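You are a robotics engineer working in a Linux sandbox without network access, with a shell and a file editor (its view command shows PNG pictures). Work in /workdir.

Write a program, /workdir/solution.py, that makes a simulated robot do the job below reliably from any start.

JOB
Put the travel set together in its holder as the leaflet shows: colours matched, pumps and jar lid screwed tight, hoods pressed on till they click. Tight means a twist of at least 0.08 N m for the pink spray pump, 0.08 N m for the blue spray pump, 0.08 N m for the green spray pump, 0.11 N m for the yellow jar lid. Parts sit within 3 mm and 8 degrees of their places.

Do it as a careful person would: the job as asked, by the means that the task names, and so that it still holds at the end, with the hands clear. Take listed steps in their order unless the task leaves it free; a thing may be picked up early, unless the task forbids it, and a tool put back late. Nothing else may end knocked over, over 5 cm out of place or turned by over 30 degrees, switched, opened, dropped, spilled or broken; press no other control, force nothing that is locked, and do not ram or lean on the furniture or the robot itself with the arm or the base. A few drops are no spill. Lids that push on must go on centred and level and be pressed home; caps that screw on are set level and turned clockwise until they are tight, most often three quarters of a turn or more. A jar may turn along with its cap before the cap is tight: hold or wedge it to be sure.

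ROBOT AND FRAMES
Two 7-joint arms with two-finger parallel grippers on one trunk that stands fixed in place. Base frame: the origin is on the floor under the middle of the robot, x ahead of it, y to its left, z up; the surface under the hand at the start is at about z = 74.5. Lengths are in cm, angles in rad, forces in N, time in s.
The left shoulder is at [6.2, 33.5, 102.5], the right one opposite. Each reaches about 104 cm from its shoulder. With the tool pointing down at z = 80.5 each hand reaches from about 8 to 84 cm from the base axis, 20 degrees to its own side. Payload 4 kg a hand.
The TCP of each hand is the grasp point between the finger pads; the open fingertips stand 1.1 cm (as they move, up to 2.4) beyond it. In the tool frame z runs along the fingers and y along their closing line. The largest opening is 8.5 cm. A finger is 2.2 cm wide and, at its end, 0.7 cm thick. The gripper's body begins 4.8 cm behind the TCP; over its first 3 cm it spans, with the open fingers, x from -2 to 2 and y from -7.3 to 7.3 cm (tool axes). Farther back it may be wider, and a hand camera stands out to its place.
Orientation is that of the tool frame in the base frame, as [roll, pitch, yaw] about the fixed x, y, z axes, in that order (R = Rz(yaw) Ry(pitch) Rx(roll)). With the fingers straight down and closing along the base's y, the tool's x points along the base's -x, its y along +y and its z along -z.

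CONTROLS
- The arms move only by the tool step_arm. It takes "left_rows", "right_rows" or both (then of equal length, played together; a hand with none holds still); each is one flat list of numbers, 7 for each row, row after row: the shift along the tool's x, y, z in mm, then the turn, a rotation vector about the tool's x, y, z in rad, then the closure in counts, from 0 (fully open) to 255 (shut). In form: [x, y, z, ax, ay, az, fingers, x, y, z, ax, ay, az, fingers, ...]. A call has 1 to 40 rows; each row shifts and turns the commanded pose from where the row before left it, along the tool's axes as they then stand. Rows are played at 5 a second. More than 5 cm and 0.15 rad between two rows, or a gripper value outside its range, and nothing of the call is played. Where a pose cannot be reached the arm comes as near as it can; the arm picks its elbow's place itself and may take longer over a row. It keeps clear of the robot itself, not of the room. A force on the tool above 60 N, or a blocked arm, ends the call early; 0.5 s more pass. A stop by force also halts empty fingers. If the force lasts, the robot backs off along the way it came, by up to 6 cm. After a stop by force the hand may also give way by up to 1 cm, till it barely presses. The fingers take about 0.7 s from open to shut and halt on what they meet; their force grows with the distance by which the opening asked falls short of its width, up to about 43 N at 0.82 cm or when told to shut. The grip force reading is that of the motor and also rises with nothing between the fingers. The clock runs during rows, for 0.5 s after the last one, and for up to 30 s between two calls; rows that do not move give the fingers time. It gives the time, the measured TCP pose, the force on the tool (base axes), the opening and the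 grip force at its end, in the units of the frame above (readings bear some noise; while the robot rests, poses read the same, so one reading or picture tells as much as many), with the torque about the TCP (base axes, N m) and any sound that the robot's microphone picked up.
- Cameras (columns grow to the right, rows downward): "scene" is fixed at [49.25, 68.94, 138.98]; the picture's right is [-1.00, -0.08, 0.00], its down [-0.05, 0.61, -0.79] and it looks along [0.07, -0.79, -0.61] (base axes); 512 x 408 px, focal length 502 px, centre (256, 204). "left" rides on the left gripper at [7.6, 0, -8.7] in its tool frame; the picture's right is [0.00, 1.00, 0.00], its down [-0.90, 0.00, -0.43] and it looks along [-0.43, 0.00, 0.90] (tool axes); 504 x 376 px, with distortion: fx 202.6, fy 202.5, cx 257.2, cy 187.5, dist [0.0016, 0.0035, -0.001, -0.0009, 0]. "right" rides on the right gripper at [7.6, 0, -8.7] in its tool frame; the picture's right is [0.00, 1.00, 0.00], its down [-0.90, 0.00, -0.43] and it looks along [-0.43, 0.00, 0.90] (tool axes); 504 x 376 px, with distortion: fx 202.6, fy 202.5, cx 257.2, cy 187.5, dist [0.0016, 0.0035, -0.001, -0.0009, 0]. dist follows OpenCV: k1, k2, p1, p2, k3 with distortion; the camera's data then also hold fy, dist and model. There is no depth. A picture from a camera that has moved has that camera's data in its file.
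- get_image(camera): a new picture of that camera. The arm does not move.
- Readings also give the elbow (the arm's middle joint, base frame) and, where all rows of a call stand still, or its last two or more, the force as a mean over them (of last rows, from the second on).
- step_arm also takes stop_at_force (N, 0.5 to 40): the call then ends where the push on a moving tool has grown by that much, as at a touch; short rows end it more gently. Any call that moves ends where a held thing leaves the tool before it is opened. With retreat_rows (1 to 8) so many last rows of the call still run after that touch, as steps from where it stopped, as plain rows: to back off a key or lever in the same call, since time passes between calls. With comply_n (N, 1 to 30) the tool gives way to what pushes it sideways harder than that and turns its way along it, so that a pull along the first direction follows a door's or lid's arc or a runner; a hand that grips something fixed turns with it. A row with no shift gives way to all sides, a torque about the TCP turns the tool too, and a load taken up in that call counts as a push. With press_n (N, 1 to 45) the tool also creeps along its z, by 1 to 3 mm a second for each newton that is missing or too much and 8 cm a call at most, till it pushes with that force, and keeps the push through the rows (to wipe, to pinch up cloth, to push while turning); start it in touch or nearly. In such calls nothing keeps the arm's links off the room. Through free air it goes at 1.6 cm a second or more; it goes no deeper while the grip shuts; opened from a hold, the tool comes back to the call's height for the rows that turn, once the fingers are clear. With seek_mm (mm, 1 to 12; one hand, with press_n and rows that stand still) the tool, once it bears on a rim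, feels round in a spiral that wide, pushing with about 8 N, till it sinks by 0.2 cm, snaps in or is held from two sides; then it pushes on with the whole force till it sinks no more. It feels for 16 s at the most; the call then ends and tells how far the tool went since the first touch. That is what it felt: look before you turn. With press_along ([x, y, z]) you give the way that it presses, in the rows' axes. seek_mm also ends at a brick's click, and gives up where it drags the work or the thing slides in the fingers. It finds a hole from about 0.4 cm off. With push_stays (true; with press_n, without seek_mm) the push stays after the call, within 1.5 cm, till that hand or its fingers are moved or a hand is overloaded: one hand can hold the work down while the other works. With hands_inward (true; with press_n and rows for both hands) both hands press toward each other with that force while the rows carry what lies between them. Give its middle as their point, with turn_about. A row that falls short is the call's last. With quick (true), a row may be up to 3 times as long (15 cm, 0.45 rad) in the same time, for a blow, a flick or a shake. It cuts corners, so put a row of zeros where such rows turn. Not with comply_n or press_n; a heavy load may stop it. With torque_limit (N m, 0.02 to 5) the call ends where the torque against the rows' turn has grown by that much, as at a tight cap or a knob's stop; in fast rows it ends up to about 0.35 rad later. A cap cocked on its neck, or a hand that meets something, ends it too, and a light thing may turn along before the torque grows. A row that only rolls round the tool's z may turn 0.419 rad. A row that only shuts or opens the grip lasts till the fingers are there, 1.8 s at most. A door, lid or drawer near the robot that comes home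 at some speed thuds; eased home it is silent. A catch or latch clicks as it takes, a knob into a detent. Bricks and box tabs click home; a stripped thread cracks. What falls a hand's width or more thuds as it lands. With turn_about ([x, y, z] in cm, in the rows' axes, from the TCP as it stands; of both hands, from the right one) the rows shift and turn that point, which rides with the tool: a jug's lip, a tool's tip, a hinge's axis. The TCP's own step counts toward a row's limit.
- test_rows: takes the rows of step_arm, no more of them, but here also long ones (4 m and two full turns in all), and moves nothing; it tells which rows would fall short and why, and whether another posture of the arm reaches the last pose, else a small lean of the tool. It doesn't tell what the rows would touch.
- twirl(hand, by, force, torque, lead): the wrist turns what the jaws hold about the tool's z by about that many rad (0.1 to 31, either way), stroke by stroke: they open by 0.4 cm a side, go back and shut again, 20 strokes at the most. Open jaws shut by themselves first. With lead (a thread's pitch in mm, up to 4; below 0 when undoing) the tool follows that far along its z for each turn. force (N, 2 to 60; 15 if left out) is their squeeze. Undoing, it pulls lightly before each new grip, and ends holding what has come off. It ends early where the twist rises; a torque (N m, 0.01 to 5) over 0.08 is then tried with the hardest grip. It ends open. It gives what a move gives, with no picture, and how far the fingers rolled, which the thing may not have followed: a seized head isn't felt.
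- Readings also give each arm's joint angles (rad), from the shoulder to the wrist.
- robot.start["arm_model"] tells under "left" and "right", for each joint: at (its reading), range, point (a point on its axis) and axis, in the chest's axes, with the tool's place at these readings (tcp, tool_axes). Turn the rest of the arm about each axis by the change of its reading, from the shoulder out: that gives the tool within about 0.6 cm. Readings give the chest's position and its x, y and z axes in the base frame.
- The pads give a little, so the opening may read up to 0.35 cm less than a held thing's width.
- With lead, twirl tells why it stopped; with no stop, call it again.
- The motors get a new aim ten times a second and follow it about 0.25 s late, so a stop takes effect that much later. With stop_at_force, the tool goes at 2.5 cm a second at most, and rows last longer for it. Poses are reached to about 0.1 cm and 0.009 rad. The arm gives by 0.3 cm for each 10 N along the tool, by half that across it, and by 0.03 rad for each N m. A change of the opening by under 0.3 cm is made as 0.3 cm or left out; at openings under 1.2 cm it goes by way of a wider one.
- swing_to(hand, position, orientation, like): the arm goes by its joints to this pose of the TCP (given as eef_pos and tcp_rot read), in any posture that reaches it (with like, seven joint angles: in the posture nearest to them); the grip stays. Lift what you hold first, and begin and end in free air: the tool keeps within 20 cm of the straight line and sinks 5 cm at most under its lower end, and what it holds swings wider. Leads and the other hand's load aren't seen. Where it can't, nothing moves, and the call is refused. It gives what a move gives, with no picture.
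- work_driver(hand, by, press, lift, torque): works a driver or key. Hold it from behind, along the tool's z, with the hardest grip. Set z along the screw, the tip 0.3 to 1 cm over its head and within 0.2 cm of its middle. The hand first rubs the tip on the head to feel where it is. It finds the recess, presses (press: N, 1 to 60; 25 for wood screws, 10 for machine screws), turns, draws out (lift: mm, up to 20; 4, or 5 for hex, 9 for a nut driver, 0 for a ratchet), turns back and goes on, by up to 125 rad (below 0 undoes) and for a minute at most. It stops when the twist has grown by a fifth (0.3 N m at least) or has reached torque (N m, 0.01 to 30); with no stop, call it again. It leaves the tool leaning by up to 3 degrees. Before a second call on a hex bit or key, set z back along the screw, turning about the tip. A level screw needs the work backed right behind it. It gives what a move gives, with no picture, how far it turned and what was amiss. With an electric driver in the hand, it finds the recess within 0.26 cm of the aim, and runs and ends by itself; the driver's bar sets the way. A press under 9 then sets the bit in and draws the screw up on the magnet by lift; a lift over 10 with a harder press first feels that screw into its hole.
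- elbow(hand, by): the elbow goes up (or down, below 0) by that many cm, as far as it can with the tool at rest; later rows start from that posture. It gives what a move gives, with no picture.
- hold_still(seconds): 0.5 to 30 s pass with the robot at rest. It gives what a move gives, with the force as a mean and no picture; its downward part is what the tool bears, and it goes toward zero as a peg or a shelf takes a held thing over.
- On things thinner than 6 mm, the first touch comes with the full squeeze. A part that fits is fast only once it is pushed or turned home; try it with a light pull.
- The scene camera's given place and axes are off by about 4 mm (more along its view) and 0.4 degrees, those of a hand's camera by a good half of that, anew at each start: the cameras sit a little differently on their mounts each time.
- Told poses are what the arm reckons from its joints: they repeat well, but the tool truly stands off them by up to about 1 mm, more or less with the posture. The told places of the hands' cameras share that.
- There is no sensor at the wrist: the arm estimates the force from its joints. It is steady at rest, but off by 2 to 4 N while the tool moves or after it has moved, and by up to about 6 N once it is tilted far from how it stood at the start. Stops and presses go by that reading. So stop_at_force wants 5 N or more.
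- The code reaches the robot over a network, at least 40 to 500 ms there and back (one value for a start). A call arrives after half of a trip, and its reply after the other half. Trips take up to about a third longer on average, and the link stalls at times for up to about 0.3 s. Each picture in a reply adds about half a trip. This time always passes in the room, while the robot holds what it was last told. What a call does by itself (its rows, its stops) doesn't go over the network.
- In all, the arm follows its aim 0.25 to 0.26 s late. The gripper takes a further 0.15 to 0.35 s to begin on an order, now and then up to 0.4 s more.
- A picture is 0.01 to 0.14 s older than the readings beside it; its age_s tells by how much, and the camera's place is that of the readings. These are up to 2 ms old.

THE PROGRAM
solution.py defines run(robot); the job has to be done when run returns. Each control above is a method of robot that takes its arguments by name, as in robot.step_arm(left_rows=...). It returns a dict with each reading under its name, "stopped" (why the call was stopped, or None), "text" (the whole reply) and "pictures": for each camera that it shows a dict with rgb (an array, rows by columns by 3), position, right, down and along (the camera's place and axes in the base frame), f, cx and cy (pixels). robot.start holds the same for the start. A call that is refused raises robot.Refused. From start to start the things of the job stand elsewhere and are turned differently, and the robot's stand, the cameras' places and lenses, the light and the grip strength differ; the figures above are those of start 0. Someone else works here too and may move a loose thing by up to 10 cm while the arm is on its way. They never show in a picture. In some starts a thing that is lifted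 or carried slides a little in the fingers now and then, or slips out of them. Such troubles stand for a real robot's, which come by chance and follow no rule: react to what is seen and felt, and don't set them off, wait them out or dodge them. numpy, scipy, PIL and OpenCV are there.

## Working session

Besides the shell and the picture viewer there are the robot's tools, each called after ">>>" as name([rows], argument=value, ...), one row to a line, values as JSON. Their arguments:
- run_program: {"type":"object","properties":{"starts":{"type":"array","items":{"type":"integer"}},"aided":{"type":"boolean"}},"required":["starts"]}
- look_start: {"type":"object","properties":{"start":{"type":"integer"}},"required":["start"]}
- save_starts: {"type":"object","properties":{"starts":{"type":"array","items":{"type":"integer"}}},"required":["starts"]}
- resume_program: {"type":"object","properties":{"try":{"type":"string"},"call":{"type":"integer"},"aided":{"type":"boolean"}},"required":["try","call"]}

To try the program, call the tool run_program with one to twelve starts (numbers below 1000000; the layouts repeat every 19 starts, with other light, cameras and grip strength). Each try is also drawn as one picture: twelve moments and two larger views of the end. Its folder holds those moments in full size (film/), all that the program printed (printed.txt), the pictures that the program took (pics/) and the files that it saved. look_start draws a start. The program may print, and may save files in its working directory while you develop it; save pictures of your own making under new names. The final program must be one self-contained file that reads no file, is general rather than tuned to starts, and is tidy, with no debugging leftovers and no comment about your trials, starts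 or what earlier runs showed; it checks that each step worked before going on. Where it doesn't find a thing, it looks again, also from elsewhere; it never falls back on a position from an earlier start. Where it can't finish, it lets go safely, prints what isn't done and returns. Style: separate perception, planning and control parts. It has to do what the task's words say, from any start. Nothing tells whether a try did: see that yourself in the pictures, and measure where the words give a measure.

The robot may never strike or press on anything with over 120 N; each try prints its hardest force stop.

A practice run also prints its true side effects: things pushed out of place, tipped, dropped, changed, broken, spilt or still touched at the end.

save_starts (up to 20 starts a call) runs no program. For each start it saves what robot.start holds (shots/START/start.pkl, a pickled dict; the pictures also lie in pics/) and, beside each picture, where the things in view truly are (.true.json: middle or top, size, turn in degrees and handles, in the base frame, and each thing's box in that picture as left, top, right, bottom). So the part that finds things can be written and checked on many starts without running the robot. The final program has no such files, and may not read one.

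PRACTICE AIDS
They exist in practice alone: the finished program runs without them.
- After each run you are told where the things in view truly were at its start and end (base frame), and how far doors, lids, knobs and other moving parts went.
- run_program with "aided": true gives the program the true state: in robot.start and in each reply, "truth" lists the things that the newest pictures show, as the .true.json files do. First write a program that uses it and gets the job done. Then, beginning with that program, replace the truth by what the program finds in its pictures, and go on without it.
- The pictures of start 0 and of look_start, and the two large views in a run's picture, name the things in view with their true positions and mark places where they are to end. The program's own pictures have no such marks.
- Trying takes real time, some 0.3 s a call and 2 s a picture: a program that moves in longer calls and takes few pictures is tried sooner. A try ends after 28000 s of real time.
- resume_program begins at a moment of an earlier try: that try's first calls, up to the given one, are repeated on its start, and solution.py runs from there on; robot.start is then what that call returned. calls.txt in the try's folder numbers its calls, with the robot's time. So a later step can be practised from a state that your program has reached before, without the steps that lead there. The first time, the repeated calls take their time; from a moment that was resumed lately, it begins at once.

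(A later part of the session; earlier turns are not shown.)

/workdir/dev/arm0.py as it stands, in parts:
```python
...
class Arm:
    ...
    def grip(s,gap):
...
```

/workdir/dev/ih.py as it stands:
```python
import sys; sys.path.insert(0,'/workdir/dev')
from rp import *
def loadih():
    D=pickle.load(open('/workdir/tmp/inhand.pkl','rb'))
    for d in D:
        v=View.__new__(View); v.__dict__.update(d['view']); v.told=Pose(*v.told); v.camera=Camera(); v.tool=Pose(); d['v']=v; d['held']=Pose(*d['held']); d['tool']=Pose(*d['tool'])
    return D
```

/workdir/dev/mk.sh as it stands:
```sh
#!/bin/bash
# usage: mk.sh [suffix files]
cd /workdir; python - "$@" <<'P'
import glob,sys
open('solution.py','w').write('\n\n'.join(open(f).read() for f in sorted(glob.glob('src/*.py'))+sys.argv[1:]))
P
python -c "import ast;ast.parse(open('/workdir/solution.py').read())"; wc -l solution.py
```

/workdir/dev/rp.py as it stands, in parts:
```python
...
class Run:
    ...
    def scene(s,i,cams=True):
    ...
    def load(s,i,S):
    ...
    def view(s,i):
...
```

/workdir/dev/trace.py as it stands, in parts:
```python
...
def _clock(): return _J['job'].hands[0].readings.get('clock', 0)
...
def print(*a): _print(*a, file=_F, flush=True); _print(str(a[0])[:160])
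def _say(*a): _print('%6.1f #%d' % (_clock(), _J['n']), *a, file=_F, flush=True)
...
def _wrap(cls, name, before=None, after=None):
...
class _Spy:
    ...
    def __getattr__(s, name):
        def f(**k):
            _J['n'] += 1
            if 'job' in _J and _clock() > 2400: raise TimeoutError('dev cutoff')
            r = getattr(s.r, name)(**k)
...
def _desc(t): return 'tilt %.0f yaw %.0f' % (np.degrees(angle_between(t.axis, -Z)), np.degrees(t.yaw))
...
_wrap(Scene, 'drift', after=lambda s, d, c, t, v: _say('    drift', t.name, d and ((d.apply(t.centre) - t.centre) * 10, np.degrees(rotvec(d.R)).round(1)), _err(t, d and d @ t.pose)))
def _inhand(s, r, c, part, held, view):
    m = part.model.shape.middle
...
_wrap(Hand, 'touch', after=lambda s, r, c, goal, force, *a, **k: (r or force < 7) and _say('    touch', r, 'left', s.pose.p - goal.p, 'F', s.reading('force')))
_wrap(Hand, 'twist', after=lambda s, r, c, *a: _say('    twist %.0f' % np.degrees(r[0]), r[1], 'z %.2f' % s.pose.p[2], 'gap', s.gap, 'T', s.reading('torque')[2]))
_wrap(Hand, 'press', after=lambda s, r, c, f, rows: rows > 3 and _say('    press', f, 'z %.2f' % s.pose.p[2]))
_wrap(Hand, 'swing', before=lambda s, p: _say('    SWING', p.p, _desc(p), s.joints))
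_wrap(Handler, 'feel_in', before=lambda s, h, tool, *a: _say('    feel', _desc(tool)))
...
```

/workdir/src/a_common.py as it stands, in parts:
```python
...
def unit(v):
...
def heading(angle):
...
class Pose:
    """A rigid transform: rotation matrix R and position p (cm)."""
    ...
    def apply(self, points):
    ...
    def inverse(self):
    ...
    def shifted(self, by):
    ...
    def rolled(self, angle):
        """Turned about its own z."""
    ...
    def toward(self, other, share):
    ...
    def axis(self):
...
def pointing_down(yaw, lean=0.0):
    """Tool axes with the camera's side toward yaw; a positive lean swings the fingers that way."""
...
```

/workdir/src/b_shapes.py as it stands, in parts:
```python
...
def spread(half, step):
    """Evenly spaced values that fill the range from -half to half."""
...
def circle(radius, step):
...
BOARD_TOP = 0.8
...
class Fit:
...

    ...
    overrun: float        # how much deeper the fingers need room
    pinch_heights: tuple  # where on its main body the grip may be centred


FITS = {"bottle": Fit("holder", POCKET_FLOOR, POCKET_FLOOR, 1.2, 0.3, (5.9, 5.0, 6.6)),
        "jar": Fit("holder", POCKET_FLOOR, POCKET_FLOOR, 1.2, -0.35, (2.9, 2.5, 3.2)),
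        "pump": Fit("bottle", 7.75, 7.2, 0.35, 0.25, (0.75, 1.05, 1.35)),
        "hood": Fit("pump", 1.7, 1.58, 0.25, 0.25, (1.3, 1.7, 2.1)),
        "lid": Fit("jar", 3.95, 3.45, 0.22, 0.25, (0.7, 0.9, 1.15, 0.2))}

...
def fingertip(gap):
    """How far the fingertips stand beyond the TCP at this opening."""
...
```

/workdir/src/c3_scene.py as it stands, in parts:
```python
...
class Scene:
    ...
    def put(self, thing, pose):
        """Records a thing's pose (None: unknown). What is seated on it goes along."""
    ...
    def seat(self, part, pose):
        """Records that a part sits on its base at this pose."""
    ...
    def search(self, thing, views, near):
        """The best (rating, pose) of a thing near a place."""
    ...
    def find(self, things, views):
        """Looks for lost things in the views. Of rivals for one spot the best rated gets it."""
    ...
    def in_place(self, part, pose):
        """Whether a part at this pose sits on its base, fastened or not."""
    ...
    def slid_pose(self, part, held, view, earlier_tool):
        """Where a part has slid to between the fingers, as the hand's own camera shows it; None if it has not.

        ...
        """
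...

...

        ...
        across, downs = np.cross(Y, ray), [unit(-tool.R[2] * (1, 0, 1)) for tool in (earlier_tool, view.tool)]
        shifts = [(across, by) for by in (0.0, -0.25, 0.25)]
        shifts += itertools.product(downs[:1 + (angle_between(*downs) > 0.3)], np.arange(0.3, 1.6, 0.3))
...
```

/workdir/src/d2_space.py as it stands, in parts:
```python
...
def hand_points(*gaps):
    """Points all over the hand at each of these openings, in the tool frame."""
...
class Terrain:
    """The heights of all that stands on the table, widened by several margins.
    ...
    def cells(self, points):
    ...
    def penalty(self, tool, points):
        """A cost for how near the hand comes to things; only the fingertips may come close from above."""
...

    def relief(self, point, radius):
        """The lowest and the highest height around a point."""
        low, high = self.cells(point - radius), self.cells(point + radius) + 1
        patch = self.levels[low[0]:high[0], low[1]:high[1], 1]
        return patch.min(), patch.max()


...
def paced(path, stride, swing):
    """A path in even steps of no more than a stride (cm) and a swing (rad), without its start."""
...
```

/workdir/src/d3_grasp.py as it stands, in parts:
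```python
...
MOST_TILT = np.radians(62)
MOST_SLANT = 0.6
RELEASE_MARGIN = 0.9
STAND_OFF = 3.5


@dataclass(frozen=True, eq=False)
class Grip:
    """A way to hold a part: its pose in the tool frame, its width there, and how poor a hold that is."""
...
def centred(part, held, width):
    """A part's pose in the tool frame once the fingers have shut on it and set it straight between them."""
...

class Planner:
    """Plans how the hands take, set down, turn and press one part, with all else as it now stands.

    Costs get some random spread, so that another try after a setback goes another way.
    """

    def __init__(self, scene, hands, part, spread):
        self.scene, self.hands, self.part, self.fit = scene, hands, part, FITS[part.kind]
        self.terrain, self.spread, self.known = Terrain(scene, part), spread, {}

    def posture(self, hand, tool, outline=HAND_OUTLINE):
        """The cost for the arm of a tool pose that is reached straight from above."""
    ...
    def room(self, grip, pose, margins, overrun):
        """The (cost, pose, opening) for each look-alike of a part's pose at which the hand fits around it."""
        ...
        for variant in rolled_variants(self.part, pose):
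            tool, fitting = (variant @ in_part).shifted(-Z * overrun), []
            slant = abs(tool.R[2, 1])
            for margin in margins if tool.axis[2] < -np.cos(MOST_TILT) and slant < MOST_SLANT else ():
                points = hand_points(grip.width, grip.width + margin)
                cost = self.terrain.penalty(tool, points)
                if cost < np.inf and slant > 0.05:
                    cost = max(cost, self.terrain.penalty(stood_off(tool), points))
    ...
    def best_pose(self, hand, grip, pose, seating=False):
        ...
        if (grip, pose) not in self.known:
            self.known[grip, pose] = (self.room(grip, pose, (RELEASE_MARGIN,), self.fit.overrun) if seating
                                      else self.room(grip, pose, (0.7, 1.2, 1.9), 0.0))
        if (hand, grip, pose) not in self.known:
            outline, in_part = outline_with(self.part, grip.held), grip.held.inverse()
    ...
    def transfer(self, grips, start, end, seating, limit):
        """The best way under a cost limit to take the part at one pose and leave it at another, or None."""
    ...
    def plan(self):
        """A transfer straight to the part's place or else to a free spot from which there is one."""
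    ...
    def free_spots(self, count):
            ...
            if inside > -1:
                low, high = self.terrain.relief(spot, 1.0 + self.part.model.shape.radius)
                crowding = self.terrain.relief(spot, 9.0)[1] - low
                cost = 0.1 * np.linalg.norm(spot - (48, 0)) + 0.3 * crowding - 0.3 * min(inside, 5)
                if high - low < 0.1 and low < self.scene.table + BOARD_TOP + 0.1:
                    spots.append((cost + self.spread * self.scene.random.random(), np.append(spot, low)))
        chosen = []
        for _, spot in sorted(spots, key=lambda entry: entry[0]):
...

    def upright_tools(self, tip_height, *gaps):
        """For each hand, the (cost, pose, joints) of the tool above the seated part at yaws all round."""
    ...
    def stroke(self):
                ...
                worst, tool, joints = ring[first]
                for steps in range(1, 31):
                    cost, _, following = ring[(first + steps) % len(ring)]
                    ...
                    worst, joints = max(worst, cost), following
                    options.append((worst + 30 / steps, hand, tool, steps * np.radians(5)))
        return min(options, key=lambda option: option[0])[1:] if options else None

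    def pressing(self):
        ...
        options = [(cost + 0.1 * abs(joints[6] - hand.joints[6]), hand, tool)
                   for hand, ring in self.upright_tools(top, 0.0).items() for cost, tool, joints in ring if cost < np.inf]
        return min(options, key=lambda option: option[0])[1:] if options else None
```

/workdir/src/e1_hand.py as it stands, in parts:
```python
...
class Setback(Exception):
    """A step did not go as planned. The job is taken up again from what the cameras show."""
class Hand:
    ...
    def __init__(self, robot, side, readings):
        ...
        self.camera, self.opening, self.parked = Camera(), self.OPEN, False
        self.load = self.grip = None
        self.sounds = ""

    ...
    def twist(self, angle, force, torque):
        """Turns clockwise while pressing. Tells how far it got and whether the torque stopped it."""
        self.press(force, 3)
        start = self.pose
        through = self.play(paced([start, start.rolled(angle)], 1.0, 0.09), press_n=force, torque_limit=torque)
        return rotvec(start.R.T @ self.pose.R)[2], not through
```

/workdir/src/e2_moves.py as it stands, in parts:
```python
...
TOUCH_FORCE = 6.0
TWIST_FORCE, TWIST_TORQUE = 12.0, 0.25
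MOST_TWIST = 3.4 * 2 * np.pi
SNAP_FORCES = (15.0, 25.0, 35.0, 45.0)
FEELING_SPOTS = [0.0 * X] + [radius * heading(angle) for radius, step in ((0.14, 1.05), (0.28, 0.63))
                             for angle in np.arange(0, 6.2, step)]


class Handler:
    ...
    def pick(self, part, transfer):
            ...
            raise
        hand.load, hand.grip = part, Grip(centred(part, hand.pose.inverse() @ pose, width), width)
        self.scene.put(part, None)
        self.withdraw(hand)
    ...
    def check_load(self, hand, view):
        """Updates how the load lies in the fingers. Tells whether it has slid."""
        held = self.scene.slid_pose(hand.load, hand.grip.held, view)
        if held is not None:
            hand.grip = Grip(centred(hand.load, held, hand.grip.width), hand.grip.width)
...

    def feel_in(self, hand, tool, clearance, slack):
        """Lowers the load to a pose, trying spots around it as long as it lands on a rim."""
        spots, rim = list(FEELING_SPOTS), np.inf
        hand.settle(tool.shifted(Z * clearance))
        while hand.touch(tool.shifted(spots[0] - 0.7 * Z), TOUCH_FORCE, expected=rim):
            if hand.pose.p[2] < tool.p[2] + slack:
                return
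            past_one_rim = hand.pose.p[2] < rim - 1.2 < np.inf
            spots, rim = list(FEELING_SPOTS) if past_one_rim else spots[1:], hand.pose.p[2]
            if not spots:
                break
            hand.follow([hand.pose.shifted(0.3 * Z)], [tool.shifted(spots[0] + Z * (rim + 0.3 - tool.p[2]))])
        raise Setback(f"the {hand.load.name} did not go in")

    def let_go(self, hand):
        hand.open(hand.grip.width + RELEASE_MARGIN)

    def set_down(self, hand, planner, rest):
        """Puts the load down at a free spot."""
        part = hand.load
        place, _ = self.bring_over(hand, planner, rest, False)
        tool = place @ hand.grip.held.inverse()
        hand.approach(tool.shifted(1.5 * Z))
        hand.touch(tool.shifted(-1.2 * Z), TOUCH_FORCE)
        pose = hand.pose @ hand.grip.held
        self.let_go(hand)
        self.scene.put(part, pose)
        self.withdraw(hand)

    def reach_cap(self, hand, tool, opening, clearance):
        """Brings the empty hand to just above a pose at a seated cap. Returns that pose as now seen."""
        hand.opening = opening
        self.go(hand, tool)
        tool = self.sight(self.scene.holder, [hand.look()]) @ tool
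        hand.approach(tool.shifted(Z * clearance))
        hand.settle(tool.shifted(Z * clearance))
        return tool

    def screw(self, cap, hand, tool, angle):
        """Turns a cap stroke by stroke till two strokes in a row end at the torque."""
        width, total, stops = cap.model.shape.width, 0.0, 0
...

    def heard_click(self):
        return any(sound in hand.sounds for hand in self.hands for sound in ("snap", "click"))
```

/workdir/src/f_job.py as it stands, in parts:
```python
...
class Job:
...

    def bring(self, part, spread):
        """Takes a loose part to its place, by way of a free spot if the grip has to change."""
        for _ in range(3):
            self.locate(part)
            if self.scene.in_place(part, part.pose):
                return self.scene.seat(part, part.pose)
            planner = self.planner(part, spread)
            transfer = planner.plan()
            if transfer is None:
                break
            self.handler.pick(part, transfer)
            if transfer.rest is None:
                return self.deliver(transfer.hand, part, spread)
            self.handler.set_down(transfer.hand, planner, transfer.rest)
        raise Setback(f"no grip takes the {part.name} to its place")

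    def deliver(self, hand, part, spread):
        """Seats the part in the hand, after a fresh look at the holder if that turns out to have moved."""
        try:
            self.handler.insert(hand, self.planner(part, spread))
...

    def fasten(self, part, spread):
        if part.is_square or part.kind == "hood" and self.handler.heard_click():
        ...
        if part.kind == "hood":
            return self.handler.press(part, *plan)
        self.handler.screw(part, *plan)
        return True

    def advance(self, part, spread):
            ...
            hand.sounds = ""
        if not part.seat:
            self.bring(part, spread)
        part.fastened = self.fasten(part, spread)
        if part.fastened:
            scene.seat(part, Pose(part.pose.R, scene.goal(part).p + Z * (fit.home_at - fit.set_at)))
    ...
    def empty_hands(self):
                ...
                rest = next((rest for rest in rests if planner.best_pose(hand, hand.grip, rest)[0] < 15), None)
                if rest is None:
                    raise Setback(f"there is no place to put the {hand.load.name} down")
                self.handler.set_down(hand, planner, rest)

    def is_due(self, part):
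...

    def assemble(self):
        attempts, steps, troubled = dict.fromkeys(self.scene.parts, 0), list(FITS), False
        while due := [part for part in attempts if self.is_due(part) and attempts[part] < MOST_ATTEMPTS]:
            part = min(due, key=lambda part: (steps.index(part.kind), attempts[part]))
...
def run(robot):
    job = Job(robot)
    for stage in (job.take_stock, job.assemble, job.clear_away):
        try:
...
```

View /workdir/tmp/a.png

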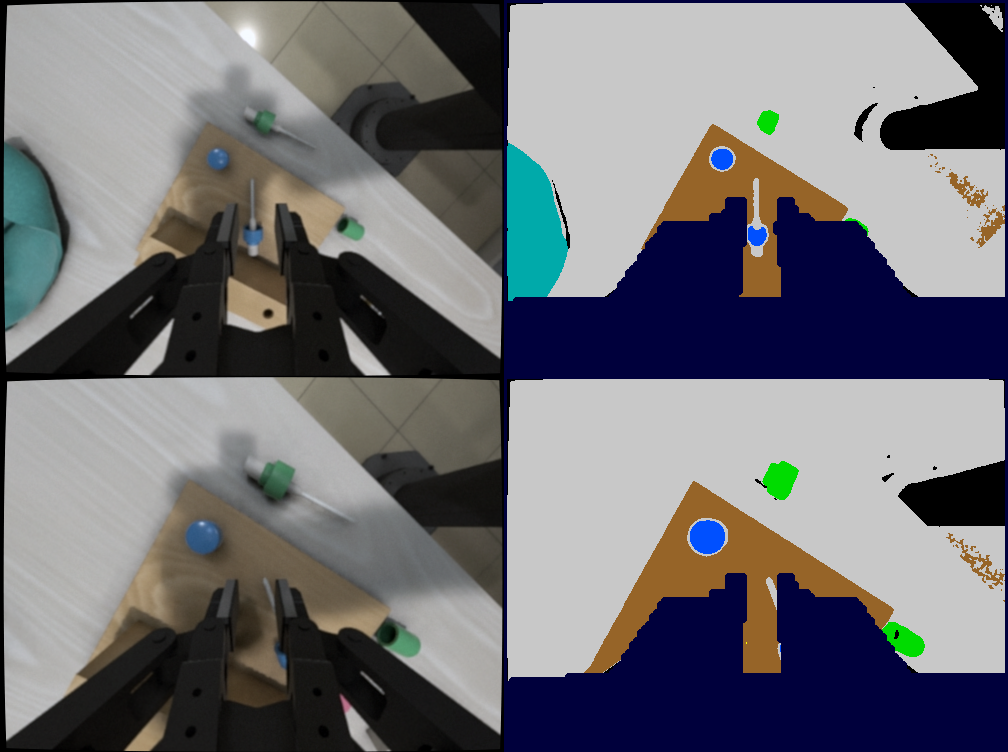

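```bash
cd /workdir && cat > dev/tw.py <<'E'
import sys,re,glob
for f in sorted(sum((glob.glob('/workdir/runs/%s*/trace.txt'%a) for a in sys.argv[1:]),[])):
    cur=None; seq=[]
    for l in open(f):
        m=re.search(r'== (\w+ \w+)',l)
        if m: cur=m.group(1)
        m=re.search(r'twist (-?\d+) (\w+) z (\S+) gap (\S+) T (\S+)',l)
        if m: seq.append((int(m.group(1)),m.group(2)=='True',m.group(5)))
        if seq and ('seated? '+cur in l or 'setback' in l):
            print(f.split('/')[-2][4:],cur,'sum',sum(s[0] for s in seq),' '.join('%d%s'%(a,'*(%s)'%t if s else '') for a,s,t in seq),l[l.find('['):].strip()[:40]); seq=[]
E
python dev/tw.py 018; grep -A40 "== green pump" runs/018_start4/trace.txt | grep -v drift | sed 's/np.float64//g; s/array//g' | cut -c1-140 | head -20
```

```text
start0 pink pump sum 732 150 80*(0.09) 150 150 150 49*(0.14) 3*(-0.04) [-0.15  0.74 -3.82] tilt 0.8
start0 green pump sum 744 150 150 150 150 129*(0.17) 15*(-0.12) [-0.49  0.59 -4.16] tilt 0.4
start0 blue pump sum 722 150 150 150 150 120*(0.1) 2*(0.11) [-0.11  0.47 -4.13] tilt 1.3
start0 yellow lid sum 547 70 70 70 70 32*(0.22) 70 70 70 18*(-0.06) 7*(0.06) [ 0.03 -0.24 -5.  ] tilt 0.8
start1 pink pump sum 714 150 150 150 150 107*(-0.09) 7*(0.08) [ 0.62 -0.23 -4.7 ] tilt 0.5
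start1 blue pump sum 772 118 118 118 118 118 118 62*(0.03) 2*(-0.05) [ 0.35 -0.52 -4.65] tilt 0.8
start1 green pump sum 765 114 114 114 114 114 114 46*(-0.01) 35*(-0.1) [-0.25 -0.55 -4.44] tilt 0.5
start1 yellow lid sum 561 100 100 14*(-0.13) 100 100 15*(-0.19) 97*(-0.02) 35*(-0.04) [-0.04  0.04 -5.32] tilt 1.8
start4 pink pump sum 736 119*(0.14) 78*(0.2) 150 150 150 78*(-0.01) 11*(0.06) [-0.02  0.03 -4.32] tilt 0.3
start4 blue pump sum 726 150 150 150 150 124*(-0.2) 2*(0.03) [ 0.35  0.33 -4.45] tilt 0.4
start4 green pump sum 736 150 150 150 150 56*(0.13) 73*(0.04) 7*(0.04) [ 0.98 -0.24 -4.2 ] tilt 0.7
start4 yellow lid sum 534 70 70 70 70 70 70 70 33*(-0.11) 11*(0.1) [ 0.64 -0.89 -5.01] tilt 1.1
start5 blue pump sum 772 150 150 119*(0.12) 150 150 44*(-0.03) 9*(0.03) [-0.15  0.71 -4.75] tilt 0.8
start5 green pump sum 749 140 140 140 140 140 24*(0.15) 25*(-0.02) [ 0.04 -0.14 -4.77] tilt 0.4
start5 pink pump sum 777 150 150 77*(0.12) 150 150 81*(0.06) 19*(0.02) [-0.04 -0.45 -4.3 ] tilt 0.5
start5 yellow lid sum 574 70 70 49*(0.02) 70 70 69 70 70 21*(0.11) 15*(-0.01) [-0.17  0.07 -4.35] tilt 1.0
1048.5 #549 == green pump 0.0
1068.8 #560   located [ 47.33 -19.79  75.77] [-0.01  1.   -0.  ] err [-1  1  0] tilt 90/90
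1068.8 #560   plan ('right', (7.4), 'w2.5+1.9', 'tilt 30 yaw -90', '')
1095.0 #572     in hand None pred err [0 2 0] tilt 90/90 fit 
1099.8 #575     in hand None pred err [0 0 2] tilt 0/0 fit 
1103.2 #577     in hand None pred err [0 1 1] tilt 0/0 fit 
1103.2 #577     feel tilt 60 yaw -63
1119.0 #582     touch True left [0.04 0.02 0.83] F [0.0, -2.1, -1.5]
1146.7 #595     twist 150 False z 85.02 gap 2.56 T 0.15
1164.3 #601     twist 150 False z 84.98 gap 2.56 T -0.04
1184.5 #609     twist 150 False z 85.02 gap 2.56 T -0.05
1204.5 #617     twist 150 False z 85.04 gap 2.56 T 0.04
1221.0 #625     twist 56 True z 85.14 gap 2.56 T 0.13
1236.6 #633     twist 73 True z 85.00 gap 2.52 T 0.04
1249.7 #641     twist 7 True z 85.22 gap 2.56 T 0.04
1266.3 #654     seated? green pump px 1275 share 0.94 [ 0.98 -0.24 -4.2 ] tilt 0.7
1266.3 #654   set err [-1  1  0] tilt 0/0 green pump seated fast err [-1  0  0] tilt 0/0
1266.3 #654 == pink hood 0.0
1280.6 #663   located [ 55.48 -21.45  75.67] [0.3  0.95 0.  ] err [-1  0  0] tilt 90/90
1280.6 #663   plan ('right', (6.7), 'w2.3+1.9', 'tilt 30 yaw -108', '')
```

```bash
cd /workdir && tail -3 runs/018_start4/calls.txt | cut -c1-200; sed -n 650,656p runs/018_start4/calls.txt | cut -c1-120; cat > dev/x1.py <<'E'

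import pickle
np.set_printoptions(suppress=True, linewidth=220, precision=2)
def run(robot):
    rd = dict(robot.start); F = open('out.txt', 'w')
    def mk(side):
        h = Hand.__new__(Hand); h.robot, h.side, h.readings, h.opening, h.load, h.sounds = robot, side, rd, 8.5, None, ''; return h
    def truth():
        r = robot.get_image(camera='scene'); T = {t['name']: t for t in r['truth']}
        r = robot.get_image(camera=h.side); T.update({t['name']: t for t in r['truth']}); return T
    h = mk('left'); end = rd['clock'] > 1700
    if not end: h = mk('right')
    T = truth()
    cap, base, w = ('yellow jar lid', 'yellow travel jar', 4.14) if end else ('green spray pump', 'green travel bottle', 2.52)
    c = np.array([33.8, -11.6, 78.45 + 0.6]) if end else np.array([33.9, -5.3, 82.2 + 0.6])
    tool = Pose(pointing_down(0.0 if not end else np.pi), c + Z * fingertip(w))
    if end: tool = Pose(pointing_down(-np.pi / 2), tool.p)
    up = tool.shifted(12 * Z)
    if not end: h.follow([h.pose.shifted(Z * 3)])
    robot.swing_to(hand=h.side, position=up.p.tolist(), orientation=Rotation.from_matrix(up.R).as_euler('xyz').tolist()); h.call('hold_still', seconds=0.5)
    h.opening = w + 0.9; h.follow([up]); h.approach(tool.shifted(2 * Z)); h.settle(tool.shifted(2 * Z)); h.approach(tool); h.shut_on(w)
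    def log(tag):
        r = h.call('hold_still', seconds=0.5); T = truth()
        print(tag, 'hand %.1f' % np.degrees(h.pose.yaw), 'T', h.reading('torque')[2], 'Fz', h.reading('force')[2], 'grip', h.reading('gripper_force'), [T.get(n, {}).get('yaw') for n in (cap, base, 'travel set holder')], h.sounds, file=F, flush=True)
    log('start')
    h.press(15, 4); log('pressed')
    for sign, n in ((1, 12), (-1, 16)):
        for k in range(n):
            h.play([h.pose.rolled(sign * 0.05), h.pose.rolled(sign * 0.05)], press_n=15, push_stays=True); log('%+d' % (sign * (k + 1)))
E
dev/mk.sh dev/x1.py
```

```text
939 1771.1 s get_image
940 1773.8 s test_rows
941 1776.7 s step_arm
650 1262.7 s step_arm
651 1263.1 s get_image
652 1263.8 s test_rows
653 1266.3 s step_arm
654 1266.7 s get_image
655 1269.8 s test_rows
656 1272.7 s step_arm
2187 solution.py
```

>>> resume_program(try="018_start4", call=941, aided=true)

```text
start 4: the program ran to its end; ended at 1921 s after 130 calls; force stops 0; side effects: tv jar lid is still touched; picture: runs/019_start4/film.png
truly, at the start (base frame, cm): travel set holder middle [34.0, -3.2, 75.8], turned -91.0 degrees; pink travel bottle middle [42.2, 20.0, 79.5], turned -156.0 degrees; blue travel bottle middle [55.0, 25.1, 79.5], turned -145.0 degrees; green travel bottle middle [31.7, 38.2, 76.1], turned -23.0 degrees; yellow travel jar middle [41.2, 28.1, 77.4], turned 176.0 degrees; pink spray pump middle [34.3, -37.5, 75.9], turned -176.0 degrees; pink pump hood middle [55.6, -21.5, 75.7], turned -18.0 degrees; blue spray pump middle [46.1, -45.3, 75.8], turned 149.0 degrees; blue pump hood middle [45.4, -34.2, 76.6], turned 46.0 degrees; green spray pump middle [47.4, -22.1, 75.8], turned -90.0 degrees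; green pump hood middle [37.6, -47.0, 75.8], turned 57.0 degrees; yellow jar lid middle [44.7, 36.4, 75.8], turned 142.0 degrees; pump rack middle [46.5, -34.0, 78.2], turned -90.0 degrees; bottle board middle [48.4, 24.7, 74.9], turned -92.0 degrees
truly, at the end (base frame, cm): travel set holder middle [34.0, -3.4, 75.8], turned -91.0 degrees; green travel bottle middle [34.1, -5.4, 79.2], turned 89.0 degrees; yellow travel jar middle [33.9, -11.7, 77.1], turned -179.0 degrees; yellow jar lid middle [33.9, -11.7, 79.1], turned -32.0 degrees; pump rack middle [46.5, -34.0, 78.2], turned -90.0 degrees; teal face towel middle [66.6, -58.9, 76.5], its own corners [[72.7, -68.8, 75.9], [59.8, -59.0, 74.8], [59.3, -60.2, 78.6], [76.9, -49.8, 74.8]], 32% lying open; bottle board middle [48.4, 24.7, 74.9], turned -92.0 degrees; travel set leaflet middle [79.2, -8.0, 87.8], turned -90.0 degrees
```

```bash
cd /workdir && cat runs/019_start4/out.txt
```

```text
start hand -90.3 T -0.08 Fz 0.9 grip 38.3 [-66.0, 179.0, -91.0] 
pressed hand -90.3 T -0.13 Fz 14.9 grip 39.1 [-67.0, 179.0, -91.0] 
+1 hand -92.8 T 0.15 Fz 16.0 grip 39.0 [-69.0, 179.0, -91.0] 
+2 hand -95.7 T 0.25 Fz 14.6 grip 38.7 [-72.0, 178.0, -91.0] 
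+3 hand -98.5 T 0.19 Fz 15.3 grip 38.4 [-75.0, 178.0, -91.0] 
+4 hand -100.8 T 0.67 Fz 14.3 grip 38.6 [-76.0, 176.0, -91.0] 
+5 hand -103.3 T 0.69 Fz 15.5 grip 38.9 [-76.0, 176.0, -91.0] 
+6 hand -106.3 T 0.56 Fz 15.4 grip 38.4 [-76.0, 176.0, -91.0] 
+7 hand -109.5 T 0.73 Fz 15.4 grip 39.1 [-76.0, 176.0, -91.0] 
+8 hand -112.4 T 0.59 Fz 14.0 grip 38.2 [-76.0, 176.0, -91.0] 
+9 hand -115.2 T 0.56 Fz 14.5 grip 37.8 [-76.0, 176.0, -91.0] 
+10 hand -118.0 T 0.51 Fz 15.1 grip 37.4 [-76.0, 176.0, -91.0] 
+11 hand -120.7 T 0.71 Fz 14.5 grip 37.5 [-76.0, 176.0, -91.0] 
+12 hand -123.2 T 0.7 Fz 14.1 grip 37.2 [-76.0, 176.0, -91.0] 
-1 hand -121.7 T 0.11 Fz 15.2 grip 37.4 [-75.0, 178.0, -91.0] 
-2 hand -119.2 T 0.03 Fz 14.5 grip 37.4 [-72.0, 179.0, -91.0] 
-3 hand -116.1 T 0.04 Fz 14.7 grip 37.1 [-69.0, -180.0, -91.0] 
-4 hand -113.4 T 0.04 Fz 14.8 grip 37.3 [-67.0, -179.0, -91.0] 
-5 hand -110.5 T -0.1 Fz 15.2 grip 37.4 [-64.0, -179.0, -91.0] 
-6 hand -108.0 T -0.06 Fz 15.6 grip 37.6 [-61.0, -179.0, -91.0] 
-7 hand -104.7 T -0.14 Fz 15.3 grip 37.1 [-58.0, -179.0, -91.0] 
-8 hand -102.0 T -0.13 Fz 15.9 grip 37.5 [-55.0, -179.0, -91.0] 
-9 hand -99.1 T -0.12 Fz 14.9 grip 37.6 [-53.0, -179.0, -91.0] 
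-10 hand -95.9 T -0.26 Fz 13.9 grip 37.1 [-49.0, -179.0, -91.0] 
-11 hand -93.1 T -0.12 Fz 15.5 grip 37.4 [-47.0, -179.0, -91.0] 
-12 hand -90.4 T 0.06 Fz 15.5 grip 37.4 [-44.0, -179.0, -91.0] 
-13 hand -87.4 T -0.05 Fz 14.3 grip 36.6 [-41.0, -179.0, -91.0] 
-14 hand -84.6 T 0.13 Fz 15.8 grip 37.5 [-38.0, -179.0, -91.0] 
-15 hand -81.8 T -0.04 Fz 16.0 grip 37.9 [-35.0, -179.0, -91.0] 
-16 hand -78.9 T 0.03 Fz 14.2 grip 37.5 [-32.0, -179.0, -91.0] 
```

```bash
cd /workdir && python - <<'E'
def sub(p,*pairs):
    s=open(p).read()
    for a,b in zip(pairs[::2],pairs[1::2]):
        assert s.count(a)==1,(p,a,s.count(a)); s=s.replace(a,b)
    open(p,'w').write(s)
sub('src/c3_scene.py','shifts = [(across, by) for by in (0.0, -0.25, 0.25)]','shifts = [(across, by) for by in sorted(np.linspace(-1.2, 1.2, 9), key=abs)]')
sub('src/b_shapes.py','''    pinch_heights: tuple  # where on its main body the grip may be centred
''','''    pinch_heights: tuple  # where on its main body the grip may be centred
    turns: float = 0.0    # the length of its thread
''','(0.75, 1.05, 1.35)),','(0.75, 1.05, 1.35), 2.0),','(0.7, 0.9, 1.15, 0.2))}','(0.7, 0.9, 1.15, 0.2), 1.5)}')
sub('src/d2_space.py','''    def relief(self, point, radius):
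        """The lowest and the highest height around a point."""
        low, high = self.cells(point - radius), self.cells(point + radius) + 1
        patch = self.levels[low[0]:high[0], low[1]:high[1], 1]
        return patch.min(), patch.max()
''','''    def around(self, point, radius):
        """The heights in a square around a point."""
        low, high = self.cells(point - radius), self.cells(point + radius) + 1
        return self.levels[low[0]:high[0], low[1]:high[1], 1]
''')
sub('src/d3_grasp.py','STAND_OFF = 3.5\n','STAND_OFF = 3.5\nNUDGE = 2.4\nPROOF_TURN = 0.3\n',
'''    Costs get some random spread, so that another try after a setback goes another way.
    """

    def __init__(self, scene, hands, part, spread):
''','''    Costs get some random spread, so that another try after a setback goes another way. Once the part
    is in a hand there is some leeway, as it never lies in the fingers quite as planned.
    """

    def __init__(self, scene, hands, part, spread):
''',
'''        self.terrain, self.spread, self.known = Terrain(scene, part), spread, {}
''','''        self.terrain, self.spread, self.known = Terrain(scene, part), spread, {}
        self.leeway = 0.0 if part.pose else 0.2
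''',
'''            tool, fitting = (variant @ in_part).shifted(-Z * overrun), []
            slant = abs(tool.R[2, 1])
            for margin in margins if tool.axis[2] < -np.cos(MOST_TILT) and slant < MOST_SLANT else ():
''','''            tool, fitting = (variant @ in_part).shifted(-Z * overrun), []
            slant = abs(tool.R[2, 1])
            if tool.axis[2] > -np.cos(MOST_TILT + self.leeway) or slant > MOST_SLANT + self.leeway:
                continue
            for margin in margins:
''',
'''            self.known[grip, pose] = (self.room(grip, pose, (RELEASE_MARGIN,), self.fit.overrun) if seating
                                      else self.room(grip, pose, (0.7, 1.2, 1.9), 0.0))
''','''            self.known[grip, pose] = (self.room(grip, pose, (RELEASE_MARGIN,), self.fit.overrun - self.leeway)
                                      if seating else self.room(grip, pose, (0.7, 1.2, 1.9), -3 * self.leeway))
''',
'''                low, high = self.terrain.relief(spot, 1.0 + self.part.model.shape.radius)
                crowding = self.terrain.relief(spot, 9.0)[1] - low
                cost = 0.1 * np.linalg.norm(spot - (48, 0)) + 0.3 * crowding - 0.3 * min(inside, 5)
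                if high - low < 0.1 and low < self.scene.table + BOARD_TOP + 0.1:
                    spots.append((cost + self.spread * self.scene.random.random(), np.append(spot, low)))
''','''                ground = self.terrain.around(spot, 1.0 + self.part.model.shape.radius)
                crowding = self.terrain.around(spot, 9.0).max() - ground.min()
                cost = 0.1 * np.linalg.norm(spot - (48, 0)) + 0.3 * crowding - 0.3 * min(inside, 5)
                if np.ptp(ground) < 0.1 and ground.min() < self.scene.table + BOARD_TOP + 0.1:
                    spots.append((cost + self.spread * self.scene.random.random(), np.append(spot, ground.min())))
''',
'''    def upright_tools(''','''    def nudge(self):
        """The hand, the pose of shut fingertips on top of the part, and a shift that drags it into the open."""
        spots, options = self.part.pose.apply(self.part.model.outline), []
        top = spots[spots[:, 2] > spots[:, 2].max() - 0.15].mean(0)
        shift = NUDGE * min(circle(1.0, 0.26), key=lambda way: self.terrain.around(top + 3 * way, 4.0).mean())
        for yaw, offset in itertools.product(spread(np.pi, 0.13), np.linspace(-0.9, 0.9, 7)):
            tool = Pose(pointing_down(yaw), top + offset * heading(yaw) + Z * fingertip(0.0))
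            cost = sum(self.terrain.penalty(tool.shifted(by), hand_points(0.0)) for by in (0 * shift, shift))
            if cost < np.inf:
                options += [(0.2 * cost + 3 * abs(offset) + self.posture(hand, tool), hand, tool, shift)
                            for hand in self.hands]
        return cheapest(options)

    def upright_tools(''',
'''                    options.append((worst + 30 / steps, hand, tool, steps * np.radians(5)))
        return min(options, key=lambda option: option[0])[1:] if options else None
''','''                    angle = steps * np.radians(5) - PROOF_TURN
                    if angle > 0.1:
                        options.append((worst + 2.6 / angle, hand, tool, angle))
        return cheapest(options)
''','for steps in range(1, 31):','for steps in range(1, 34):',
'''for cost, tool, joints in ring if cost < np.inf]
        return min(options, key=lambda option: option[0])[1:] if options else None
''','''for cost, tool, joints in ring if cost < np.inf]
        return cheapest(options)
''',
'''class Planner:''','''def cheapest(options):
    """Of (cost, ...) tuples the rest of the cheapest one; None if none is feasible."""
    cost, *choice = min(options, key=lambda option: option[0], default=(np.inf,))
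    return choice if cost < np.inf else None


class Planner:''')
sub('src/e1_hand.py','''        self.load = self.grip = None
''','''        self.load = self.grip = self.load_seen_from = None
''','''        """Turns clockwise while pressing. Tells how far it got and whether the torque stopped it."""
        self.press(force, 3)
        start = self.pose
        through = self.play(paced([start, start.rolled(angle)], 1.0, 0.09), press_n=force, torque_limit=torque)
''','''        """Turns clockwise while pressing. Tells how far it got and whether the torque stopped it."""
        start = self.pose
        through = self.play(paced([start, start.rolled(angle)], 1.0, 0.09), press_n=force, torque_limit=torque)
''')
sub('src/e2_moves.py','''TWIST_FORCE, TWIST_TORQUE = 12.0, 0.25
MOST_TWIST = 3.4 * 2 * np.pi
''','''TWIST_FORCE = 13.0
SNUG_TORQUE, PROOF_TORQUE = 0.25, 0.42
''','''FEELING_SPOTS = [0.0 * X] + [radius * heading(angle) for radius, step in ((0.14, 1.05), (0.28, 0.63))
                             for angle in np.arange(0, 6.2, step)]
''','''# Along the pads, where a part may have slid, and across them.
FEELING_SPOTS = np.array([(0, 0)] + [(way * along, way * across) for along, across in (
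    (0.17, 0), (0, 0.17), (0.34, 0), (0.22, 0.2), (0.22, -0.2), (0.52, 0), (0.7, 0)) for way in (1, -1)])
''',
'''        hand.load, hand.grip = part, Grip(centred(part, hand.pose.inverse() @ pose, width), width)
''','''        hand.load, hand.load_seen_from = part, hand.pose
        hand.grip = Grip(centred(part, hand.pose.inverse() @ pose, width), width)
''',
'''        held = self.scene.slid_pose(hand.load, hand.grip.held, view)
''','''        held = self.scene.slid_pose(hand.load, hand.grip.held, view, hand.load_seen_from)
        hand.load_seen_from = view.tool
''')
s=open('src/e2_moves.py').read()
a=s.index('    def feel_in('); b=s.index('    def heard_click(')
s=s[:a]+'''    def feel_in(self, hand, tool, clearance, slack):
        """Lowers the load to a pose, trying spots around it as long as it lands on a rim."""
        across = unit(tool.R[:, 1] * (1, 1, 0))
        pattern = FEELING_SPOTS @ [np.cross(across, Z), across]
        spots, rim = pattern, np.inf
        hand.settle(tool.shifted(Z * clearance))
        while hand.touch(tool.shifted(spots[0] - 0.7 * Z), TOUCH_FORCE, expected=rim):
            height = hand.pose.p[2]
            if height < tool.p[2] + slack:
                return
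            if height < rim - 2.0 < np.inf:
                spots = spots[0] + 0.6 * pattern
            spots, rim = spots[1:], height if height < rim - 2.0 else max(rim, height)
            if not len(spots):
                break
            hand.follow([hand.pose.shifted(Z * (rim + 0.3 - height))],
                        [tool.shifted(spots[0] + Z * (rim + 0.3 - tool.p[2]))])
        raise Setback(f"the {hand.load.name} did not go in")

    def let_go(self, hand):
        hand.open(hand.grip.width + RELEASE_MARGIN)

    def set_down(self, hand, planner, rest):
        """Puts the load down at a free spot."""
        place, _ = self.bring_over(hand, planner, rest, False)
        hand.approach((place @ hand.grip.held.inverse()).shifted(2.5 * Z))
        self.lower(hand, 3.7)

    def lower(self, hand, depth):
        """Lets the load down till it touches, and leaves it there."""
        hand.touch(hand.pose.shifted(-Z * depth), TOUCH_FORCE)
        part, pose = hand.load, hand.pose @ hand.grip.held
        self.let_go(hand)
        self.scene.put(part, pose)
        self.withdraw(hand)

    def hover(self, thing, hand, tool, opening, clearance):
        """Brings the empty hand to just above a pose at a thing. Returns that pose as now seen."""
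        hand.opening = opening
        self.go(hand, tool)
        tool = self.sight(thing, [hand.look()]) @ tool
        hand.approach(tool.shifted(Z * clearance))
        hand.settle(tool.shifted(Z * clearance))
        return tool

    def drag(self, part, hand, tool, shift):
        """Rolls or slides a part a short way under the shut fingertips."""
        tool = self.hover(part, hand, tool, 0.0, 0.9)
        if hand.touch(tool.shifted(-Z), TOUCH_FORCE):
            pressing = hand.pose.shifted(-0.12 * Z)
            hand.play(paced([hand.pose, pressing, pressing.shifted(shift)], 0.15, 0.05))
            self.scene.put(part, part.pose.shifted(shift / 2))
        self.withdraw(hand)

    def screw(self, cap, hand, tool, angle, ease_first):
        """Turns a cap till it proves tight twice in a row, or more often if that comes before its thread's end."""
        width, thread = cap.model.shape.width, 2 * np.pi * FITS[cap.kind].turns
        tool = self.hover(self.scene.holder, hand, tool, width + RELEASE_MARGIN, 2.0)
        total = proofs = 0
        try:
            hand.approach(tool)
            for _ in range(2 * ease_first):
                self.stroke(hand, width, tool.rolled(angle), -angle)
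            while proofs < (2 if total > thread + 0.2 else 4):
                if total > 1.7 * thread:
                    raise Setback(f"the {cap.name} does not get tight")
                turned, tight = self.stroke(hand, width, tool, angle)
                total, proofs = total + max(turned, 0.1), (proofs + 1) * tight
        finally:
            self.withdraw(hand)

    def stroke(self, hand, width, start, angle):
        """Takes a cap anew and turns it, pressing so that the holder stays. Tells how far, and whether it is tight.

        The torque reading is rough, so a rise counts only if it holds up when the cap is turned a bit farther.
        """
        if not hand.is_at(start, 0.5, 0.1):
            hand.follow([hand.pose.shifted(Z)], [hand.pose.toward(start, 0.5).shifted(Z), start.shifted(Z)], brisk=True)
        hand.settle(start)
        hand.shut_on(width)
        hand.press(TWIST_FORCE, 3)
        turned, tight = hand.twist(angle, TWIST_FORCE, SNUG_TORQUE)
        if angle > 0 and (tight or hand.reading("torque")[2] > SNUG_TORQUE):
            farther, stopped = hand.twist(PROOF_TURN, TWIST_FORCE, PROOF_TORQUE)
            turned, tight = turned + farther, stopped or hand.reading("torque")[2] > SNUG_TORQUE
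        hand.open(width + RELEASE_MARGIN)
        return turned, tight

    def press(self, hand, tool):
        """Presses a hood down ever harder. Tells whether it clicked."""
        tool = self.hover(self.scene.holder, hand, tool, 0.0, 0.9)
        if hand.touch(tool.shifted(-Z), TOUCH_FORCE):
            for force in SNAP_FORCES:
                if not self.heard_click():
                    hand.press(force, 6)
        self.withdraw(hand)
        return self.heard_click()

'''+s[b:]
open('src/e2_moves.py','w').write(s)
s=open('src/f_job.py').read()
a=s.index('    def bring('); b=s.index('    def deliver(')
s=s[:a]+'''    def bring(self, part, spread):
        """Takes a loose part to its place: out of a tight spot first, and by way of a free one to change the grip."""
        for _ in range(4):
            self.locate(part)
            if self.scene.in_place(part, part.pose):
                return self.scene.seat(part, part.pose)
            planner = self.planner(part, spread)
            if transfer := planner.plan():
                self.handler.pick(part, transfer)
                if transfer.rest is None:
                    return self.deliver(transfer.hand, part, spread)
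                self.handler.set_down(transfer.hand, self.planner(part, spread), transfer.rest)
            elif nudge := planner.nudge():
                self.handler.drag(part, *nudge)
            else:
                break
        raise Setback(f"no grip takes the {part.name} to its place")

'''+s[b:]
open('src/f_job.py','w').write(s)
sub('src/f_job.py','def fasten(self, part, spread):','def fasten(self, part, spread, again):',
'''            return self.handler.press(part, *plan)
        self.handler.screw(part, *plan)
''','''            return self.handler.press(*plan)
        self.handler.screw(part, *plan, ease_first=again)
''','''        if not part.seat:
            self.bring(part, spread)
        part.fastened = self.fasten(part, spread)
''','''        again = part.seat is not None
        if not again:
            self.bring(part, spread)
        part.fastened = self.fasten(part, spread, again)
''','''                if rest is None:
                    raise Setback(f"there is no place to put the {hand.load.name} down")
                self.handler.set_down(hand, planner, rest)
''','''                if rest:
                    self.handler.set_down(hand, planner, rest)
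                else:
                    self.handler.lower(hand, hand.pose.p[2] - self.scene.table)
''','''    def assemble(self):
        attempts,''','''    def assemble(self):
        self.take_stock()
        attempts,''','for stage in (job.take_stock, job.assemble, job.clear_away):','for stage in (job.assemble, job.clear_away):')
sub('dev/trace.py','def _inhand(s, r, c, part, held, view):','def _inhand(s, r, c, part, held, view, *a):',"_clock() > 2400","_clock() > 3200",
"_wrap(Hand, 'swing',","_wrap(Planner, 'nudge', after=lambda s, t, c: _say('  NUDGE', t and (t[0].side, t[1].p, _desc(t[1]), t[2])))\n_wrap(Hand, 'swing',",
"lambda s, r, c, *a: _say('    twist %.0f' % np.degrees(r[0]), r[1], 'z %.2f' % s.pose.p[2], 'gap', s.gap, 'T', s.reading('torque')[2]))","lambda s, r, c, *a: _say('    twist %.0f' % np.degrees(r[0]), r[1], 'z %.2f' % s.pose.p[2], 'gap', s.gap, 'T', s.reading('torque')[2], 'P' * (a[2] > 0.3)))")
E
dev/mk.sh dev/trace.py
```

```text
2311 solution.py
```

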